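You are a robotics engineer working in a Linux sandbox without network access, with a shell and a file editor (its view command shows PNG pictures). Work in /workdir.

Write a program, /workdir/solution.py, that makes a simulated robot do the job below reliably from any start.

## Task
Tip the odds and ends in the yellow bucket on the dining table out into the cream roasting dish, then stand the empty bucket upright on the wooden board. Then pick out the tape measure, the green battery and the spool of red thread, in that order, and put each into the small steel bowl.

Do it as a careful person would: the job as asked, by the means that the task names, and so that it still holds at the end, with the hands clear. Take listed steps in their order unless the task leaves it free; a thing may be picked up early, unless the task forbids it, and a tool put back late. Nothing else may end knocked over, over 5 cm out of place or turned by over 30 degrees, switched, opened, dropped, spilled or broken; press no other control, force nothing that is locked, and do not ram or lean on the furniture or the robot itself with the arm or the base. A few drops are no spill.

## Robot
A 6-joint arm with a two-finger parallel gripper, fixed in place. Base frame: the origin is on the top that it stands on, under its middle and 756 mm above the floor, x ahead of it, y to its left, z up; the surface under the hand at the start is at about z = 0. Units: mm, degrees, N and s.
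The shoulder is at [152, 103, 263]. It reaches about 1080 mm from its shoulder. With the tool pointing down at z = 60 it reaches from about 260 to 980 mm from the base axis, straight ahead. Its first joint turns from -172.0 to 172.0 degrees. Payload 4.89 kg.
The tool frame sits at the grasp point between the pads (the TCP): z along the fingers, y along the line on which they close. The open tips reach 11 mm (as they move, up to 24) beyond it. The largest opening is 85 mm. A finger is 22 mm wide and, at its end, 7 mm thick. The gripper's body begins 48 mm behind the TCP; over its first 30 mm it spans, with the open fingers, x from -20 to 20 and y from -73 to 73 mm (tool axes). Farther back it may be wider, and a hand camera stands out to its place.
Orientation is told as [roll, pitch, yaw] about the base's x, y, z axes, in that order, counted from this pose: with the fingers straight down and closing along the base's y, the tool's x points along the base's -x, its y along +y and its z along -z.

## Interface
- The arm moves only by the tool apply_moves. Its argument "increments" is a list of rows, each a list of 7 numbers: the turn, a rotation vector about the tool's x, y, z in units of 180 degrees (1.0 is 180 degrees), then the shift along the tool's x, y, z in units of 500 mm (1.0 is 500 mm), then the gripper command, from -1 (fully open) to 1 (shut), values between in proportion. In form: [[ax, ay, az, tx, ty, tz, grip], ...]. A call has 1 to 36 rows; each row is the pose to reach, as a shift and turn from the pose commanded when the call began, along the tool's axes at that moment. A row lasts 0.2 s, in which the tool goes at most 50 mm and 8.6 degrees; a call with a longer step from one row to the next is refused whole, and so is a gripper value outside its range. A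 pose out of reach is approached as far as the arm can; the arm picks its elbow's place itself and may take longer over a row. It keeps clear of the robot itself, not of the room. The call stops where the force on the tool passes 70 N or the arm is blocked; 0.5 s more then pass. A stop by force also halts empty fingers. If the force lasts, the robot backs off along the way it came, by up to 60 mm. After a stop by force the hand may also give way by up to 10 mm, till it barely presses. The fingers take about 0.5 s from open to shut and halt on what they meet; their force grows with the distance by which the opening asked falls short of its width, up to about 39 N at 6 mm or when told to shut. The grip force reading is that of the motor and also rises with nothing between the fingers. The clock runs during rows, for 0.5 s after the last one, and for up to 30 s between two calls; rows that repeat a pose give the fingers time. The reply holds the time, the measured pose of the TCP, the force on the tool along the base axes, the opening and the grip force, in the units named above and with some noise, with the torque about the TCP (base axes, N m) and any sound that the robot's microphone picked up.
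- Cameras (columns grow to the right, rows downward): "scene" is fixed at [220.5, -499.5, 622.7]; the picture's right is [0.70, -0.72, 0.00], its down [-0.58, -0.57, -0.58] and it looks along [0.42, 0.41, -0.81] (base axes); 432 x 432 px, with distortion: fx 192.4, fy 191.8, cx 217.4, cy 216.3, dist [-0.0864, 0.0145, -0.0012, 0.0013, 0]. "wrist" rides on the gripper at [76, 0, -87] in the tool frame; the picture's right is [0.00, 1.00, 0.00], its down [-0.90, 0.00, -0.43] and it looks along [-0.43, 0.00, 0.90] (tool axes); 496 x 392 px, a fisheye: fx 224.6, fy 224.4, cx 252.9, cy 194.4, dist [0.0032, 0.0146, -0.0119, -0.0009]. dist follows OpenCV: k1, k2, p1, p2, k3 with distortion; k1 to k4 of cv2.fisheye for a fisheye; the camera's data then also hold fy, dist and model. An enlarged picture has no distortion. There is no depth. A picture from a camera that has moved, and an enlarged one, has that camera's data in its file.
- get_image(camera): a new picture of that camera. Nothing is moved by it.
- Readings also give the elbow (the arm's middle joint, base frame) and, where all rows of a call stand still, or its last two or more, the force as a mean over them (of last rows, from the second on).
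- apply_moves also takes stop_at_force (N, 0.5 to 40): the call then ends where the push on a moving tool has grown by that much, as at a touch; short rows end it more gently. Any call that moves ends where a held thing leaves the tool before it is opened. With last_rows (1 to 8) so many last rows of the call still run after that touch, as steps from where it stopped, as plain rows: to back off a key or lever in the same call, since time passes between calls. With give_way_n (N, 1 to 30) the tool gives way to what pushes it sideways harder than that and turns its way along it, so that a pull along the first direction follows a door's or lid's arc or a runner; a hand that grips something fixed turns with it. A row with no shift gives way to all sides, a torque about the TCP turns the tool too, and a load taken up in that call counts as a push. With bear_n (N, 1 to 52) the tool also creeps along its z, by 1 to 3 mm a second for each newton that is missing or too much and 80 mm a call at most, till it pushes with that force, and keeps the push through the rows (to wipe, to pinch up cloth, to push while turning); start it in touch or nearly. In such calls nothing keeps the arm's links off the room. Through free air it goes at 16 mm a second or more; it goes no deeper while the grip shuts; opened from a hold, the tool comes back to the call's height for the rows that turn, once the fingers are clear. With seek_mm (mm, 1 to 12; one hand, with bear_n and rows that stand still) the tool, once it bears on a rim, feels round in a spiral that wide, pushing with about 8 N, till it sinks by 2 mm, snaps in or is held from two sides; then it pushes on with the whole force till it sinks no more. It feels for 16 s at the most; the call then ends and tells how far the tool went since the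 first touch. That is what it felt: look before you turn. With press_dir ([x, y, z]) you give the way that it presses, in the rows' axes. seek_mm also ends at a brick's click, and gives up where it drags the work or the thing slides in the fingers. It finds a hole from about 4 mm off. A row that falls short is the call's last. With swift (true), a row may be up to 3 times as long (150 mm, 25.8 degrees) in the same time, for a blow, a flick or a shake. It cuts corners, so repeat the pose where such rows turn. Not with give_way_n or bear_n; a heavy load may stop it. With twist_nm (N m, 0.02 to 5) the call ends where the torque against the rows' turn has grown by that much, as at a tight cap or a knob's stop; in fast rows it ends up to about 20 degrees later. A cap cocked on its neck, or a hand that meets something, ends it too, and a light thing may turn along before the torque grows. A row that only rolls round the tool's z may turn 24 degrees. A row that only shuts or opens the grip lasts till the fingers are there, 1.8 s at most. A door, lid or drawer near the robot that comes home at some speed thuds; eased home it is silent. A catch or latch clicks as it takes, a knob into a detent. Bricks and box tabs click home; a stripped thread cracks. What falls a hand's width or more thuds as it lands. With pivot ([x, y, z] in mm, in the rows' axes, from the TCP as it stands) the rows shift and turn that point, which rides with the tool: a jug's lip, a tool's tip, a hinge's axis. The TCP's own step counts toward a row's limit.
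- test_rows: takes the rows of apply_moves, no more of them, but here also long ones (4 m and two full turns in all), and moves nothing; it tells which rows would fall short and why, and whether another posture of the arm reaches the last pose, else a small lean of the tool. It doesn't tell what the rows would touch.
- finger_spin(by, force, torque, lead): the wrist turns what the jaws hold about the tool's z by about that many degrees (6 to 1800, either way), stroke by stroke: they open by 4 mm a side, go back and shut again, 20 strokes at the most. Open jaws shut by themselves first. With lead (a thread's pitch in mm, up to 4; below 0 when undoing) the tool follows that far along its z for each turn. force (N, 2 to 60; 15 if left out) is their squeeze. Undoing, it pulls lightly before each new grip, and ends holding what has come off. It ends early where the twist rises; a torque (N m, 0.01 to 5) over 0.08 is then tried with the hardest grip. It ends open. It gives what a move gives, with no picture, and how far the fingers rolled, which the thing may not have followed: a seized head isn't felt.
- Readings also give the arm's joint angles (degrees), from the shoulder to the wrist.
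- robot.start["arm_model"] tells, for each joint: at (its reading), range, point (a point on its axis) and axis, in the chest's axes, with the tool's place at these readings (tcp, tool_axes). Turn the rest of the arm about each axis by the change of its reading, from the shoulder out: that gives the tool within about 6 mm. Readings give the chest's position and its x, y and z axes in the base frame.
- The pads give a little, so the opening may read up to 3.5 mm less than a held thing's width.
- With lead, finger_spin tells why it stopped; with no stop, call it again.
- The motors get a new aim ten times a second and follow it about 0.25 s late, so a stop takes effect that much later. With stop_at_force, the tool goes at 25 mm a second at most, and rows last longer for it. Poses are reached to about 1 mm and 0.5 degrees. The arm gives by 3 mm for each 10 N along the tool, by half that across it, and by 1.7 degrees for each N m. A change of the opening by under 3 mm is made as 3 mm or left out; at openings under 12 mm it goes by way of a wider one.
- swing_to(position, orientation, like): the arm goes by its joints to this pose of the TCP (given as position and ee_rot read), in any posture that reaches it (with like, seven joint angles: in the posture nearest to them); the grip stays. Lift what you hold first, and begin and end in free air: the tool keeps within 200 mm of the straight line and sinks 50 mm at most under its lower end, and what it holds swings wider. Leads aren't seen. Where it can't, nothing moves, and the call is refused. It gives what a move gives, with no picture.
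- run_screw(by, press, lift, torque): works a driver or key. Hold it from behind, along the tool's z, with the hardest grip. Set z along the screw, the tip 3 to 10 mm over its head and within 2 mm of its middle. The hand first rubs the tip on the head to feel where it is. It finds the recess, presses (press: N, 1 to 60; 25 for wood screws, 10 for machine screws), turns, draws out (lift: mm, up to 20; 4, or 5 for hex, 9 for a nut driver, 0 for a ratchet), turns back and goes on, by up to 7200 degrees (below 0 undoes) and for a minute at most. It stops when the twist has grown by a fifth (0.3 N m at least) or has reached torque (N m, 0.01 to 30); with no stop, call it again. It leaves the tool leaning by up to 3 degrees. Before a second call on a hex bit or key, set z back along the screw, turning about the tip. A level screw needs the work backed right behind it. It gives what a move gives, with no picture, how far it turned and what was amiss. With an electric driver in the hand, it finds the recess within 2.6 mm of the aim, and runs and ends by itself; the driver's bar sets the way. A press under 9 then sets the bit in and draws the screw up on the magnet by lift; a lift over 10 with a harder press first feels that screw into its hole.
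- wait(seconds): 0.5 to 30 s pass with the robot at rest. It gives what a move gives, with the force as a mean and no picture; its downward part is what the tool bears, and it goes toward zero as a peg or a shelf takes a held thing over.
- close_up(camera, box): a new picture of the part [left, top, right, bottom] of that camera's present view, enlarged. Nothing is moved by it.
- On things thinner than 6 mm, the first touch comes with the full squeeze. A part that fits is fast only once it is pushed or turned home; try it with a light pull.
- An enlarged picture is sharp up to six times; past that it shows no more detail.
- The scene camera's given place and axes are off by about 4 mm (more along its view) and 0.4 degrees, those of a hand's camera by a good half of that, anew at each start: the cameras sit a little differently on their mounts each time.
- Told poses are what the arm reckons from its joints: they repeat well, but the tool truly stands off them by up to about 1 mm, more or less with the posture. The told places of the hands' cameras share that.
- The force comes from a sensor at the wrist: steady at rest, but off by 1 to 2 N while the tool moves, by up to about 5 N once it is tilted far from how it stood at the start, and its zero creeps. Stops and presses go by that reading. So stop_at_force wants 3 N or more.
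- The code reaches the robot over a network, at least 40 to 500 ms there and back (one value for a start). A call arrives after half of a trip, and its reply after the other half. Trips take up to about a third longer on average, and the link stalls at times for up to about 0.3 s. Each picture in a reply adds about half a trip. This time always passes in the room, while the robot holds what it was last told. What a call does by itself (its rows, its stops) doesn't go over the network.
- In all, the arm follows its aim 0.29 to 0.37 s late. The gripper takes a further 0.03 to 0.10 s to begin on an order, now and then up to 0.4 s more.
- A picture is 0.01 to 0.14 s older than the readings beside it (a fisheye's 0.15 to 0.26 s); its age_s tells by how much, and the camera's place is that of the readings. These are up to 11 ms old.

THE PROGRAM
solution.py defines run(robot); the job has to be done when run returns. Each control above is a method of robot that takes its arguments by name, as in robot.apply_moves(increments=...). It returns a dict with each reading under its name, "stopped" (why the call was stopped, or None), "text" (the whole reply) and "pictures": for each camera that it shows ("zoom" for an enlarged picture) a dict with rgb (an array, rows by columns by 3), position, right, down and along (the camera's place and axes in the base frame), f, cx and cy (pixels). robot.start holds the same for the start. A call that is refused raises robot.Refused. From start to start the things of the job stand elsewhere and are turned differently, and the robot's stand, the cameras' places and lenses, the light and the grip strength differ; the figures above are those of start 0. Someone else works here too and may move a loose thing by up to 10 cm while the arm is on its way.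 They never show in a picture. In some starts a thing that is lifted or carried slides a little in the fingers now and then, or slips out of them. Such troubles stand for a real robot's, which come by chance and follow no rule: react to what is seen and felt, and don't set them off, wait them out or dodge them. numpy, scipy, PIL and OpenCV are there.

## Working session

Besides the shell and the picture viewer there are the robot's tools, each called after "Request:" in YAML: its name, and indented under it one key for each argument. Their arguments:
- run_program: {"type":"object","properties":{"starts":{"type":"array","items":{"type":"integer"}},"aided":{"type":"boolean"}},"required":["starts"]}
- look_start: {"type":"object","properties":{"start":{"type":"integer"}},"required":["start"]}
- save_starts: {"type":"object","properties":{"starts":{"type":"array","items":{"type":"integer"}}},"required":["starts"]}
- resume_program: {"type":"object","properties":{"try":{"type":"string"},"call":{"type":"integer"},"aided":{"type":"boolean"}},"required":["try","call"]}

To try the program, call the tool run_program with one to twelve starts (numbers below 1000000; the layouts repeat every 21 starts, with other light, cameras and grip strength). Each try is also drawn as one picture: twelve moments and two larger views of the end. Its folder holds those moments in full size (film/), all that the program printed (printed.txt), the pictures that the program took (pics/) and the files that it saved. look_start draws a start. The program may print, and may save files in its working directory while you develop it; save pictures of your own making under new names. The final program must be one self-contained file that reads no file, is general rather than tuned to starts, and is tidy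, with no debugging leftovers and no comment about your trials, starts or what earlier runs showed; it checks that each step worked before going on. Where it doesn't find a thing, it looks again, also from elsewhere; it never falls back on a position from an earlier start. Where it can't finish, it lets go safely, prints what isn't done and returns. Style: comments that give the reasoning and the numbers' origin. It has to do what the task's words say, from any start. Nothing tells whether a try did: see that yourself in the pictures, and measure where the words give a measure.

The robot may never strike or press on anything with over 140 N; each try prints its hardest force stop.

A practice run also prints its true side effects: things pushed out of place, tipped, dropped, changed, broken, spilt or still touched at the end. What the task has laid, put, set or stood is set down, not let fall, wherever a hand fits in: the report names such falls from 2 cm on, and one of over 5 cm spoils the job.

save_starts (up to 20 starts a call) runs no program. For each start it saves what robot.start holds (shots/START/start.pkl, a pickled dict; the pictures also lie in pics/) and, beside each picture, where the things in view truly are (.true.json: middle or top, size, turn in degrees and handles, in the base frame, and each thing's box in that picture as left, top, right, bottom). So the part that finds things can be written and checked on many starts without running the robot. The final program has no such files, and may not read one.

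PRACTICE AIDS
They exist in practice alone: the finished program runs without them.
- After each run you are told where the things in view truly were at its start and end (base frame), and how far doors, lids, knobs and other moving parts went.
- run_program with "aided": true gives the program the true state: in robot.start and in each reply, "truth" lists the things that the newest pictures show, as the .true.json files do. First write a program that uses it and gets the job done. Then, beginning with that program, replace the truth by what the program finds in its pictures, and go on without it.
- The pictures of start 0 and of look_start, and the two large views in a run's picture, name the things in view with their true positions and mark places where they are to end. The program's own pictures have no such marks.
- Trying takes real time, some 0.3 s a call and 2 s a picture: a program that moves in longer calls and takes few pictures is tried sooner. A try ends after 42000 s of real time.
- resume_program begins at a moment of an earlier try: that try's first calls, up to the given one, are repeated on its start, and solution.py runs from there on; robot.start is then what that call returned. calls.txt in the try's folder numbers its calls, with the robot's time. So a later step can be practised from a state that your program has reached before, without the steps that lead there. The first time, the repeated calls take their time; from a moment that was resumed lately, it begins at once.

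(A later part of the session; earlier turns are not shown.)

View /workdir/dev/m.png

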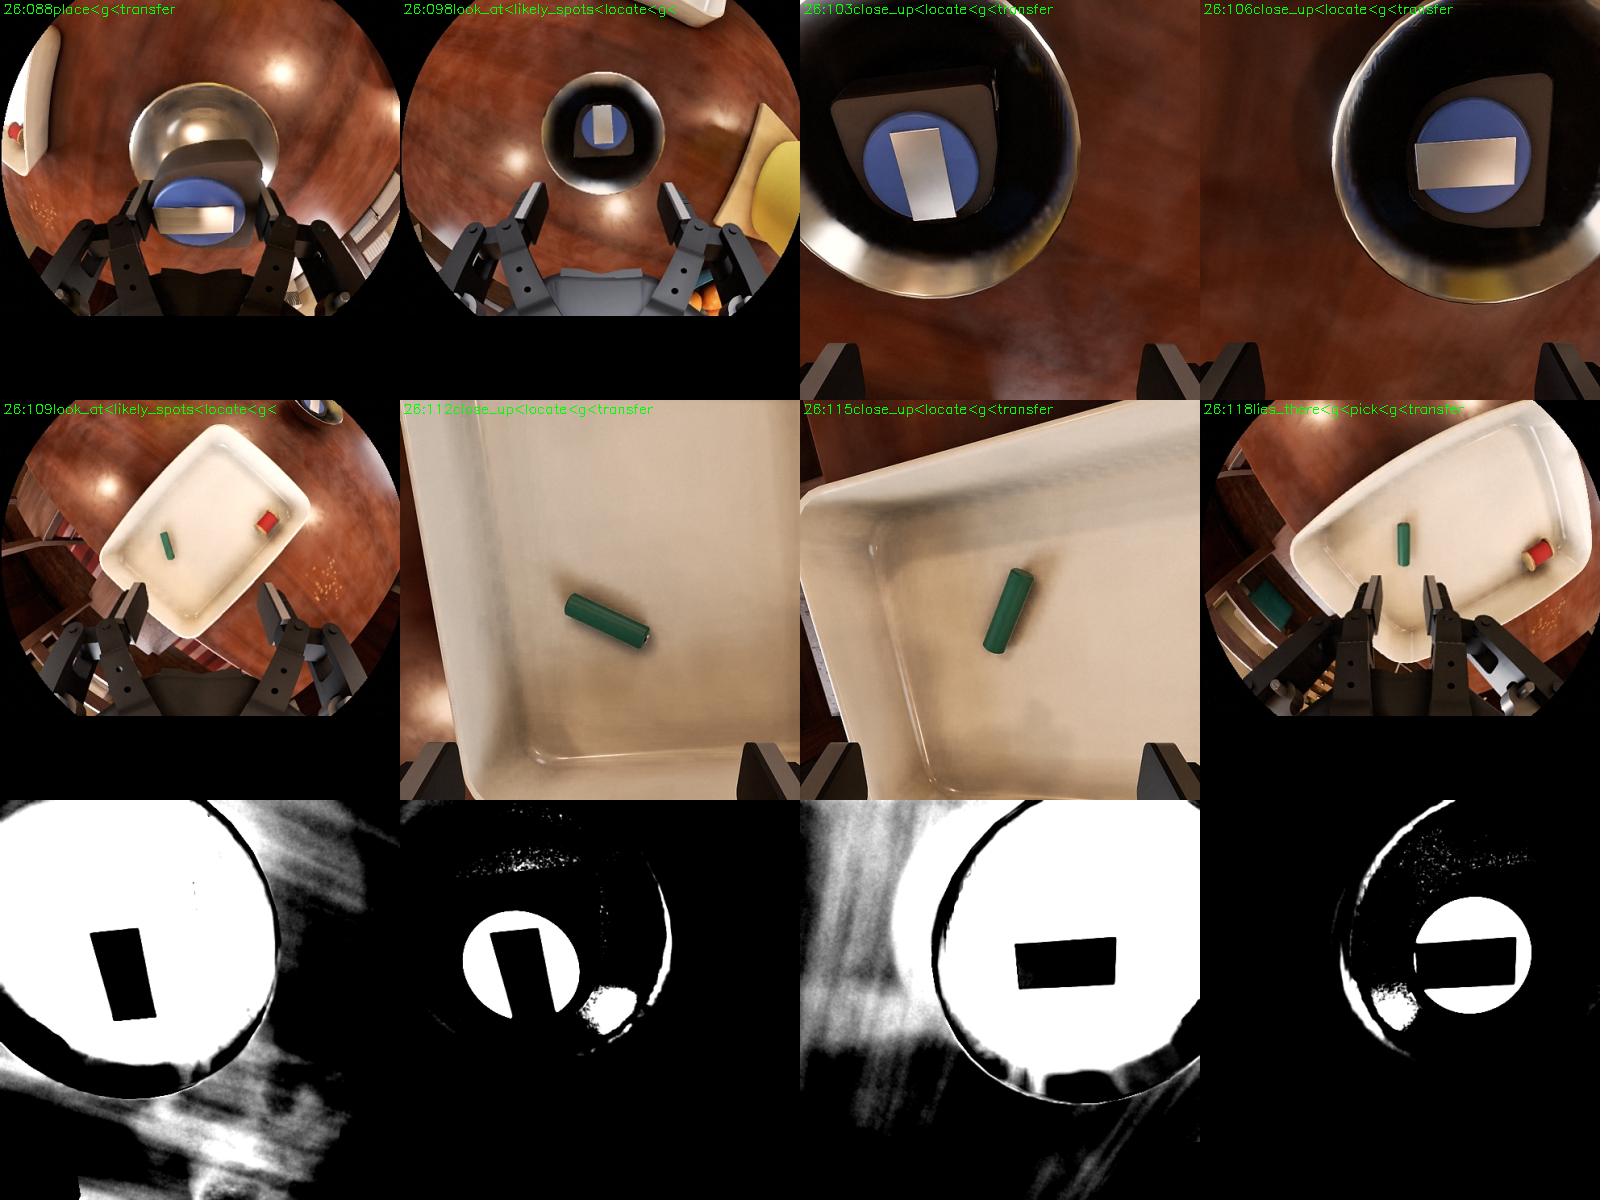

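```bash
cd /workdir; ls; ls dev dev/src; wc -l dev/src/*; cat dev/build.sh
```

```text
__pycache__
dev
pics
runs
shots
solution.py
start0
dev:
build.sh
cal.pkl
cal2.pkl
collect.py
cols.pkl
devrun.py
exp1.py
exp2.py
exp3.py
exp4.py
exp5.py
layouts.py
lib0.py
load.py
m.png
mont.py
see.py
sheet.png
sheet.py
sheet2.py
sheet_scene0.png
sheet_scene1.png
sheet_wrist0.png
sheet_wrist1.png
shim.py
src
t.py
t2.py
t3.py
t4.py
t5.py
x.py

dev/src:
00_head.py
10_geometry.py
20_arm.py
30_plan.py
35_grasp.py
40_motion.py
50_picture.py
60_find.py
65_small.py
80_job.py
   21 dev/src/00_head.py
  235 dev/src/10_geometry.py
  242 dev/src/20_arm.py
  265 dev/src/30_plan.py
  188 dev/src/35_grasp.py
  112 dev/src/40_motion.py
   88 dev/src/50_picture.py
  153 dev/src/60_find.py
  105 dev/src/65_small.py
  442 dev/src/80_job.py
 1851 total
#!/bin/bash
# build.sh final | dev | FILE
cd /workdir
case $1 in
 final) cat dev/src/[0-9]*.py > solution.py;;
 dev) cat dev/src/[0-9]*.py dev/shim.py dev/devrun.py > solution.py;;
 *) cat dev/src/[0-9]*.py dev/shim.py $1 > solution.py;;
esac
python3 -m py_compile solution.py && wc -l solution.py
```

```bash
cd /workdir; cat dev/src/00_head.py dev/src/10_geometry.py dev/src/20_arm.py
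```

```text
"""Tip the bucket out into the dish, stand it on the board, move three things into the bowl.

Units are mm, degrees and N, in the robot's base frame (table top at z = 0) unless a
comment says otherwise. The sizes of the things are their measured outer sizes; where
they stand is always taken from this run's pictures.
"""
import contextlib
import copy
from collections import namedtuple
from functools import lru_cache, partial

import cv2
import numpy as np
from scipy import ndimage, optimize, spatial
from scipy.spatial.transform import Rotation


class Unfinished(Exception):
    """A step failed and could not be put right."""


# ---------------------------------------------------------------- geometry

UP = np.array([0.0, 0.0, 1.0])
FINGERS_DOWN = np.diag([-1.0, 1.0, -1.0])       # the tool's axes where ee_rot reads zero


class Pose(namedtuple("Pose", "p R")):
    """A place p and a matrix R whose columns are the axes."""

    def apply(self, points):
        return np.asarray(points) @ self.R.T + self.p

    def local(self, points):
        return (np.asarray(points) - self.p) @ self.R

    def then(self, other):
        """The pose that `other`, given in this frame, has in the outer one."""
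        return Pose(self.apply(other.p), self.R @ other.R)

    def inverse(self):
        return Pose(-self.p @ self.R, self.R.T)

    def shifted(self, by):
        return Pose(self.p + by, self.R)

    @property
    def yaw(self):
        return np.degrees(np.arctan2(self.R[1, 0], self.R[0, 0]))


def turn(axis, angle):
    axis = np.asarray(axis, float)
    return Rotation.from_rotvec(axis / np.linalg.norm(axis) * np.radians(angle)).as_matrix()


def heading(angle):
    return np.array([np.cos(np.radians(angle)), np.sin(np.radians(angle)), 0.0])


def bearing(vector):
    return np.degrees(np.arctan2(vector[1], vector[0]))


def wrap(angle):
    return (angle + 180.0) % 360.0 - 180.0


def standing(x, y, yaw=0.0, z=0.0):
    return Pose(np.array([x, y, z], float), turn(UP, yaw))


def tilt_of(pose):
    return np.degrees(np.arccos(np.clip(pose.R[2, 2], -1, 1)))


def apart(a, b):
    """Level distance between two poses."""
    return float(np.hypot(*(a.p - b.p)[:2]))


def angle_between(a, b):
    return np.degrees(np.arccos(np.clip((np.trace(a.R.T @ b.R) - 1) / 2, -1, 1)))


def blend(a, b, share):
    step = Rotation.from_matrix(a.R.T @ b.R).as_rotvec()
    return Pose(a.p + (b.p - a.p) * share, a.R @ Rotation.from_rotvec(step * share).as_matrix())


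def line(a, b, count):
    return [blend(a, b, s) for s in np.linspace(0, 1, count)]


def stack(poses):
    return np.array([x.p for x in poses]), np.array([x.R for x in poses])


def ramp(values, zero, one):
    return np.clip((values - zero) / (one - zero), 0.0, 1.0)


def ring(radius, z, count=48):
    a = np.linspace(0, 2 * np.pi, count, endpoint=False)
    return np.c_[radius * np.cos(a), radius * np.sin(a), np.full(count, float(z))]


def rounded_box(half_x, half_y, corner, z, step=12.0):
    """Points round a level rectangle with rounded corners, anticlockwise."""
    knots = []
    for k, (sx, sy) in enumerate(((1, 1), (-1, 1), (-1, -1), (1, -1))):
        middle = np.array([sx * (half_x - corner), sy * (half_y - corner), z])
        knots += [middle + corner * heading(90 * k + a) for a in (0, 22.5, 45, 67.5, 90)]
    points = []
    for a, b in zip(knots, knots[1:] + knots[:1]):
        points += list(np.linspace(a, b, int(np.linalg.norm(b - a) / step) + 1, endpoint=False))
    return np.array(points)


def box_distance(points, half_x, half_y, corner=0.0):
    """Signed level distance from a rounded rectangle about the origin (below 0 inside)."""
    d = np.abs(points[..., :2]) - [half_x - corner, half_y - corner]
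    return np.linalg.norm(np.maximum(d, 0), axis=-1) + np.minimum(d.max(-1), 0) - corner


class Shape:
    """A convex body, given by points in its own frame."""

    def __init__(self, *points):
        hull = spatial.ConvexHull(np.vstack(points))
        self.corners = hull.points[hull.vertices]
        self.planes = np.unique(hull.equations.round(5), axis=0)
        self.triangles, self.normals = hull.points[hull.simplices], hull.equations[:, :3]
        # Each edge once, with the planes of its two faces.
        face, slot = np.nonzero(hull.neighbors > np.arange(len(hull.neighbors))[:, None])
        self.sides = hull.equations[np.c_[face, hull.neighbors[face, slot]]]
        self.edges = hull.points[hull.simplices[face[:, None], (slot[:, None] + [1, 2]) % 3]]
        self.radius = np.linalg.norm(self.corners, axis=1).max()

    def heights(self, pose, points):
        """The height of the body's top over these points, when it lies so; 0 beside it."""
        normals = self.planes[:, :3] @ pose.R.T
        rise = np.copysign(np.maximum(np.abs(normals[:, 2]), 1e-6), normals[:, 2])
        z = pose.p[2] - ((points - pose.p)[..., :2] @ normals[:, :2].T + self.planes[:, 3]) / rise
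        top, bottom = z[..., rise > 0].min(-1), z[..., rise < 0].max(-1)
        return np.where(top > bottom, top, 0.0)

    def skin(self, count):
        """Points spread evenly over the surface, and their normals scaled by the area of each."""
        a, b, c = self.triangles.transpose(1, 0, 2)
        ends = np.cumsum(np.linalg.norm(np.cross(b - a, c - a), axis=1)) / 2
        order = np.arange(count) + 0.5
        k = np.searchsorted(ends, order * ends[-1] / count)
        # Multiples of these two numbers (the R2 sequence) fill a square without clumps.
        u, v = np.sqrt(order[:, None] * 0.7548777 % 1), order[:, None] * 0.5698403 % 1
        return a[k] + u * ((b - a)[k] + v * (c - b)[k]), self.normals[k] * ends[-1] / count

    def outline(self, eye, count=72):
        """Points spread over the outline that is seen from `eye`, and the outward normals."""
        front = self.sides @ np.r_[eye, 1] > 0
        a, b = self.edges[front[:, 0] != front[:, 1]].transpose(1, 0, 2)
        normals = np.cross(a - eye, b - eye)
        seen = np.linalg.norm(normals, axis=1)
        normals *= (np.sign(normals @ (eye - self.corners.mean(0))) / seen)[:, None]
        ends = np.cumsum(seen)
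        places = (np.arange(count) + 0.5) * ends[-1] / count
        k = np.searchsorted(ends, places)
        return b[k] + (a - b)[k] * ((ends[k] - places) / seen[k])[:, None], normals[k]


# ---------------------------------------------------------------- the things

# Bucket: origin under its middle, +x towards the spout, the handle folded down at -x.
BUCKET_HEIGHT, BUCKET_RIM, BUCKET_FOOT = 265.0, 139.0, 103.0
HANDLE_GRIP = np.array([-146.0, 0.0, 238.0])    # a white bar, 90 long and 20 thick
BUCKET_SKIN = np.vstack([ring(BUCKET_FOOT, 0, 24), ring(111, 80, 24), ring(120, 160, 24),
                         ring(134, 235, 24), ring(BUCKET_RIM, BUCKET_HEIGHT, 24),
                         [[145, 0, BUCKET_HEIGHT], [0, 0, 0]],
                         HANDLE_GRIP + [[-10, -45, 0], [-10, 45, 0]]])
# Dish and board: origin under the middle, the long side along y.
DISH_HALF, DISH_CORNER, DISH_HEIGHT, DISH_FLOOR = (110.0, 160.0), 30.0, 60.0, 5.0
BOARD_HALF, BOARD_HEIGHT = (120.0, 150.0), 16.0
BOWL_RIM, BOWL_HEIGHT = 70.0, 61.0
# Their insides: heights against the distance from the dish's outer edge, and the bowl's radius.
DISH_SECTION = (-12, -5, 0), (DISH_FLOOR, DISH_HEIGHT, DISH_HEIGHT)
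BOWL_SECTION = (30, 54, 66, BOWL_RIM), (3, 23, BOWL_HEIGHT, BOWL_HEIGHT)

# What is looked for: its name, its colour map, its shape, and the half sizes, corner radius
# and height of its top.
Large = namedtuple("Large", "name colour shape half corner top")
BUCKET = Large("bucket", "yellow",
               Shape(ring(BUCKET_FOOT, 0), ring(BUCKET_RIM + 1, 258), ring(BUCKET_RIM, 265)),
               (BUCKET_RIM, BUCKET_RIM), BUCKET_RIM, BUCKET_HEIGHT)
DISH = Large("dish", "cream", Shape(rounded_box(*DISH_HALF, DISH_CORNER, DISH_HEIGHT - 1),
                                    rounded_box(104, 154, 24, DISH_HEIGHT - 4)),
             DISH_HALF, DISH_CORNER, DISH_HEIGHT)
BOARD = Large("board", "wood", Shape(rounded_box(*BOARD_HALF, 3, BOARD_HEIGHT - 1),
                                     rounded_box(118, 148, 3, BOARD_HEIGHT - 4)),
              BOARD_HALF, 3.0, BOARD_HEIGHT)
BOWL = Large("bowl", "steel", Shape(ring(BOWL_RIM, BOWL_HEIGHT - 1), ring(60, 58)),
             (BOWL_RIM, BOWL_RIM), BOWL_RIM, BOWL_HEIGHT)
LARGE_THINGS = (BUCKET, DISH, BOARD, BOWL)
FRUIT_BOWL = Large("fruit bowl", "teal", Shape(ring(140, 61), ring(125, 50)), (140, 140), 140, 62)

# The small things, with the origin in the middle. The tape's z stands on its faces and its
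# flat side is at -y; the battery's and the spool's z is their axis. `mark` is the colour that
# gives each away, `paint` holds a colour with the points and normals of the skin that has it,
# `flange` the height and radius of the discs that hide some of that skin.
Small = namedtuple("Small", "name mark shape paint flange pinches")
# A place to grip: its middle, the line of closing, the width, and by how many degrees the
# fingers may be off that line and still turn the thing square as they shut.
Pinch = namedtuple("Pinch", "middle axis width leeway")
RESTS = (np.eye(3), turn([1, 0, 0], 90))        # each can rest on a face, or with its y upwards


def cylinder(radius, length):
    return Shape(ring(radius, -length / 2, 24), ring(radius, length / 2, 24))


def painted(colour, shape, count, where):
    points, normals = shape.skin(count)
    return colour, points[where(points)], normals[where(points)]


def tape_measure():
    square = [[side * x, y, 0] for side in (1, -1)
              for x, y in ((35, -8), (35, -28), (33.5, -31.5), (30, -33))]
    case, hub = np.vstack([ring(31.5, 0, 32) + [0, 2, 0], square]), np.array([0, 2, 0])
    shape = Shape(case + 13.5 * UP, case - 13.5 * UP, ring(27, 16, 8) + hub, ring(27, -16, 8) + hub)

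    def radius(points):
        return np.linalg.norm((points - hub)[:, :2], axis=1)

    # Each face has a blue disc, 50 across, whose middle is covered by a label or a clip.
    paint = [painted("case", shape, 500, lambda x: radius(x) > 22),
             painted("blue", shape, 600, lambda x: np.abs(radius(x) - 22) < 2.5)]
    x, y, z = np.eye(3)
    return Small("tape measure", "blue", shape, paint, None,
                 [Pinch(0 * y, y, 66.5, 21), Pinch(-12 * y, x, 70, 16), Pinch(0 * y, z, 32, 21)])


def roller(name, colour, radius, length, sleeve, flange):
    """A round thing; `sleeve` gives the radius and length of its coloured part."""
    paint = painted(colour, cylinder(*sleeve), 300, lambda x: np.abs(x[:, 2]) < sleeve[1] / 2 - 0.1)
    across = [Pinch(0 * UP, heading(a), 2 * radius, 21) for a in range(0, 180, 10)]
    # End to end it would topple out of line long before its diagonal lay between the pads.
    endwise = Pinch(0 * UP, UP, length, 0.3 * np.degrees(np.arctan(2 * radius / length)))
    return Small(name, colour, cylinder(radius, length), [paint], flange, across + [endwise])


TAPE = tape_measure()
BATTERY = roller("battery", "green", 7, 49, (7, 48), None)
SPOOL = roller("spool", "red", 15, 40, (12.7, 32), (16, 15))
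SMALL_THINGS = (TAPE, BATTERY, SPOOL)           # in the order that the task gives


# ---------------------------------------------------------------- the arm's shape

# Link lengths, read off robot.start["arm_model"]. The upper arm and forearm work in an
# upright plane through the first joint's axis; the offsets are sideways from that plane.
SHOULDER = np.array([60.0, 0.0, 263.0])
UPPER_ARM, FOREARM, WRIST_LINK, HAND_LENGTH = 425.0, 392.0, 100.0, 242.0
UPPER_ARM_OFFSET, FOREARM_OFFSET, WRIST_OFFSET = 138.0, 7.0, 134.0
FULL_STRETCH = 806.0                            # of 817: the elbow stays bent by 19 degrees
# The joints' ranges less 3 degrees. The fifth is kept 20 degrees from 0 and 180, where the
# wrist is singular and the fourth joint would have to whip round.
JOINT_LOW = np.array([-167.0, -92.0, 18.0, -63.0, 20.0, -172.0])
JOINT_HIGH = np.array([167.0, 109.0, 158.0, 270.0, 160.0, 172.0])
CAMERA_PLACE = np.array([76.0, 0.0, -87.0])     # tool frame
CAMERA_PITCH = 25.56                            # its view leans this far towards the fingers
MAX_GAP = 85.2

# Spheres that cover the hand, as x, y, z, radius in the tool frame: body, camera, the box
# opposite the camera, and the fingers' links. The pads are left to the finer finger model.
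HAND_SPHERES = np.array([[0, 0, -250, 44], [0, 0, -205, 44], [0, 0, -160, 44], [0, 0, -118, 44],
                         [77, 0, -100, 25], [52, 0, -118, 18], [-46, 0, -104, 25],
                         [0, 52, -86, 22], [0, -52, -86, 22], [0, 0, -75, 26]], float)
FINGER_SPHERES = np.array([[0, s * y, z, r] for s in (1, -1)
                           for y, z, r in ((58, -48, 20), (48, -18, 14), (46, 2, 12))], float)


def plane_axes(q1):
    out = np.c_[np.cos(q1), np.sin(q1), np.zeros_like(q1)]
    return out, np.cross(UP, out)


def to_posture(p, R):
    """Tool poses as postures: first joint, reach and height of the forearm's end from the
    shoulder, slope of the wrist link, fifth and sixth joint (angles in radians)."""
    wrist = p - HAND_LENGTH * R[:, :, 2] - SHOULDER
    distance = np.maximum(np.hypot(wrist[:, 0], wrist[:, 1]), WRIST_OFFSET)
    q1 = np.arctan2(wrist[:, 1], wrist[:, 0]) - np.arcsin(WRIST_OFFSET / distance)
    out, side = plane_axes(q1)
    link = np.cross(R[:, :, 2], side)
    sine = np.maximum(np.linalg.norm(link, axis=1), 1e-9)
    link /= sine[:, None]
    end = wrist - WRIST_LINK * link
    return np.c_[q1, np.sum(end * out, 1), end[:, 2],
                 np.arctan2(-link[:, 2], np.sum(link * out, 1)),
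                 np.arctan2(sine, np.sum(R[:, :, 2] * side, 1)),
                 np.arctan2(np.sum(R[:, :, 1] * link, 1), -np.sum(R[:, :, 0] * link, 1))]


def from_posture(posture):
    q1, reach, height, slope, q5, q6 = (posture[:, [k]] for k in range(6))
    out, side = plane_axes(q1[:, 0])
    link = np.cos(slope) * out - np.sin(slope) * UP
    z = np.cos(q5) * side + np.sin(q5) * np.cross(side, link)
    x = np.sin(q6) * np.cross(link, z) - np.cos(q6) * link
    p = (SHOULDER + reach * out + height * UP + WRIST_OFFSET * side + WRIST_LINK * link
         + HAND_LENGTH * z)
    return p, np.stack([x, np.cross(z, x), z], axis=2)


def joints_of(posture):
    """Joint angles in degrees, elbow up."""
    q1, reach, height, slope, q5, q6 = posture.T
    cosine = (reach ** 2 + height ** 2 - UPPER_ARM ** 2 - FOREARM ** 2) / (2 * UPPER_ARM * FOREARM)
    q3 = np.arccos(np.clip(cosine, -1, 1))
    q2 = np.arctan2(reach, height) - np.arctan2(FOREARM * np.sin(q3),
                                                UPPER_ARM + FOREARM * np.cos(q3))
    return np.degrees(np.c_[q1, q2, q3, q2 + q3 - slope, q5, q6])


def joint_room(posture):
    """Degrees left to the nearest joint limit for each posture (below 0: out of range)."""
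    q = joints_of(posture)
    return np.minimum(q - JOINT_LOW, JOINT_HIGH - q).min(1)


def arm_spheres(p, R, fingers=True):
    """Centres (poses x spheres x 3) and radii of spheres that cover the arm and the hand."""
    posture = to_posture(p, R)
    out, side = plane_axes(posture[:, 0])
    q2 = np.radians(joints_of(posture)[:, [1]])
    elbow = SHOULDER + UPPER_ARM * (np.sin(q2) * out + np.cos(q2) * UP)
    end = SHOULDER + posture[:, [1]] * out + posture[:, [2]] * UP
    # From, to, count, radius at both ends; the radii are those of the housings and tubes.
    links = ((SHOULDER + UPPER_ARM_OFFSET * side, elbow + UPPER_ARM_OFFSET * side, 12, 53, 53),
             (elbow + 150 * side, elbow + 25 * side, 5, 57, 57),
             (elbow + FOREARM_OFFSET * side, end + FOREARM_OFFSET * side, 14, 42, 41),
             (end - 12 * side, end + WRIST_OFFSET * side, 5, 43, 43),
             (end + WRIST_OFFSET * side, p - HAND_LENGTH * R[:, :, 2], 4, 44, 44))
    centres = [np.linspace(a, b, n, axis=1) for a, b, n, _, _ in links]
    radii = [np.linspace(r0, r1, n) for _, _, n, r0, r1 in links]
    hand = np.vstack([HAND_SPHERES, FINGER_SPHERES]) if fingers else HAND_SPHERES
    centres.append(p[:, None] + hand[:, :3] @ R.transpose(0, 2, 1))
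    return np.concatenate(centres, axis=1), np.concatenate(radii + [hand[:, 3]])


LINK_SPHERES = 40                               # so many of those spheres come before the hand


def can_take(p, R, spare=0.0):
    """For each tool pose, whether the joints reach it with `spare` degrees left and the hand
    keeps off the arm. Short of that the controller may swing the arm into another posture."""
    centres, radii = arm_spheres(p, R)
    links, hand = slice(0, LINK_SPHERES - 9), slice(LINK_SPHERES + 1, None)
    gaps = (np.linalg.norm(centres[:, links, None] - centres[:, None, hand], axis=-1)
            - radii[links, None] - radii[hand])
    return (joint_room(to_posture(p, R)) > spare) & (gaps.min((1, 2)) > 4)


def tip_reach(gap):
    """How far the fingertips are beyond the TCP: they swing on 57.5 mm links, which gives
    the stated 11 mm when open and 24 mm when shut."""
    return np.sqrt(57.5 ** 2 - (gap / 2 - 5.7) ** 2) - 33.0


def finger_boxes(gap):
    """The fingers and the palm as boxes (low corner, high corner) in the tool frame."""
    tip, boxes = tip_reach(gap), [([-20, -38, -95], [20, 38, -50])]
    # Half width, thickness outwards from the pad's face, and from and to behind the tip.
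    for width, thick, near, far in ((11, 7.5, 0, 7), (11, 13, 7, 40), (17, 17, 40, 47),
                                    (15, 31, 47, 66)):
        boxes.append(([-width, gap / 2, tip - far], [width, gap / 2 + thick, tip - near]))
        boxes.append(([-width, -gap / 2 - thick, tip - far], [width, -gap / 2, tip - near]))
    return np.array(boxes, float)


def box_skin(low, high, step):
    axes = [np.linspace(a, b, max(2, int(round((b - a) / step)) + 1)) for a, b in zip(low, high)]
    grid = np.stack(np.meshgrid(*axes, indexing="ij"), -1).reshape(-1, 3)
    return grid[((grid == low) | (grid == high)).any(1)]


def hand_parts(gap):
    """Points of the convex parts of the hand that its own camera sees, in the tool frame."""
    boxes = finger_boxes(gap)
    parts = [box_skin(low - 1, high + 1, 15) for low, high in boxes]
    for knuckle, side in ((parts[-2], 1), (parts[-1], -1)):
        for low, high in (([-20, 6, -75], [20, 20, -65]), ([-15, 40, -95], [15, 66, -75])):
            parts.append(np.vstack([knuckle, box_skin(low, high, 15) * [1, side, 1]]))
    return parts


# ---------------------------------------------------------------- what stands in the way

Block = namedtuple("Block", "pose half_x half_y corner bottom top")


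def post(x, y, radius, top, bottom=0.0):
    return Block(standing(x, y), radius, radius, radius, bottom, top)


# The robot's own base plate, pedestal and camera mast.
ROBOT_STAND = [Block(standing(22, -45), 136, 174, 0, 0, 110), post(60, 0, 78, 330),
               post(-76, -170, 35, 1200)]


class World:
    """Where the things are thought to be, and how far points are from them."""

    def __init__(self):
        self.bucket = self.dish = self.board = self.bowl = None
        self.others = []                        # blocks round whatever else is on the table

    def blocks(self, skip=()):
        found = self.others if "stand" in skip else ROBOT_STAND + self.others
        if self.bucket is not None and "bucket" not in skip:
            x, y, z = self.bucket.p
            grip = self.bucket.then(Pose(np.array([-145.0, 0, 0]), np.eye(3)))
            found = found + [post(x, y, 120, z + 150), post(x, y, 143, z + BUCKET_HEIGHT, z + 150),
                             Block(grip, 14, 48, 10, z + 222, z + 252)]
        if self.dish is not None and "dish" not in skip:
            found = found + [Block(self.dish, *DISH_HALF, DISH_CORNER, 0, DISH_HEIGHT)]
        if self.board is not None and "board" not in skip:
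            found = found + [Block(self.board, *BOARD_HALF, 0, 0, BOARD_HEIGHT)]
        if self.bowl is not None and "bowl" not in skip:
            found = found + [post(*self.bowl.p[:2], BOWL_RIM, BOWL_HEIGHT)]
        return found

    def in_dish(self, point):
        return box_distance(self.dish.local(point), *DISH_HALF) < 0

    def in_bowl(self, point):
        return np.hypot(*(point - self.bowl.p)[:2]) < BOWL_RIM - 8

    def on_board(self, point):
        return box_distance(self.board.local(point), *BOARD_HALF) < 0

    def may_lie_at(self, point):
        """False within the bucket, the fruit bowl and the like, whose colours mislead."""
        return self.distance(point, ("table", "dish", "bowl", "board")) > 0

    def floor_at(self, point):
        """The height of the level floor under a point."""
        return DISH_FLOOR if self.in_dish(point) else BOARD_HEIGHT * self.on_board(point)

    def heights(self, points):
        """The height of whatever is uppermost at these points, with dish and bowl hollow."""
        tops = [block.top * (box_distance(block.pose.local(points), block.half_x, block.half_y,
                                          block.corner) < 0)
                for block in self.blocks(("dish", "bowl"))]
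        tops.append(np.interp(box_distance(self.dish.local(points), *DISH_HALF, DISH_CORNER),
                              *DISH_SECTION, right=0))
        tops.append(np.interp(np.linalg.norm(self.bowl.local(points)[..., :2], axis=-1),
                              *BOWL_SECTION, right=0))
        return np.max(tops, axis=0)

    def distance(self, points, skip=()):
        z = points[..., 2]
        best = np.full(z.shape, 1e3) if "table" in skip else z
        for block in self.blocks(skip):
            level = box_distance(block.pose.local(points), block.half_x, block.half_y, block.corner)
            upright = np.maximum(block.bottom - z, z - block.top)
            outside = np.hypot(np.maximum(level, 0), np.maximum(upright, 0))
            best = np.minimum(best, outside + np.minimum(np.maximum(level, upright), 0))
        return best

    def arm_room(self, p, R, skip=(), fingers=True):
        """For each tool pose, the least gap between the arm and the things."""
        centres, radii = arm_spheres(p, R, fingers)
        # The upper arm's lower end sits on the pedestal, so the stand doesn't count for it.
        gaps = np.c_[self.distance(centres[:, :6], skip + ("stand",)),
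                     self.distance(centres[:, 6:], skip)]
        return (gaps - radii).min(1)

    def path_room(self, poses, skip=(), fingers=True):
        """The same along a path; far below 0 where the joints can't follow it."""
        p, R = stack(poses)
        room = np.where(can_take(p, R), self.arm_room(p, R, skip, fingers), -1e3)
        jumps = np.abs(np.diff(to_posture(p, R)[:, [0, 3, 5]], axis=0)).max(1, initial=0) > np.pi / 2
        room[1:][jumps] = -1e3
        return room

    def bucket_room(self, buckets, hold, skip=()):
        """Least gap round a held bucket (to the things and to the arm's links) for each pose."""
        p, R = stack(buckets)
        room = self.distance(p[:, None] + hold.skin @ R.transpose(0, 2, 1), ("bucket",) + skip)
        centres, radii = arm_spheres(*stack([b.then(hold.grip) for b in buckets]))
        local = (centres[:, :LINK_SPHERES] - p[:, None]) @ R
        level = np.hypot(local[..., 0], local[..., 1]) - BUCKET_RIM - 6
        upright = np.maximum(-local[..., 2], local[..., 2] - BUCKET_HEIGHT)
        links = np.hypot(np.maximum(level, 0), np.maximum(upright, 0)) - radii[:LINK_SPHERES]
        return np.minimum(room.min(1), links.min(1))
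```

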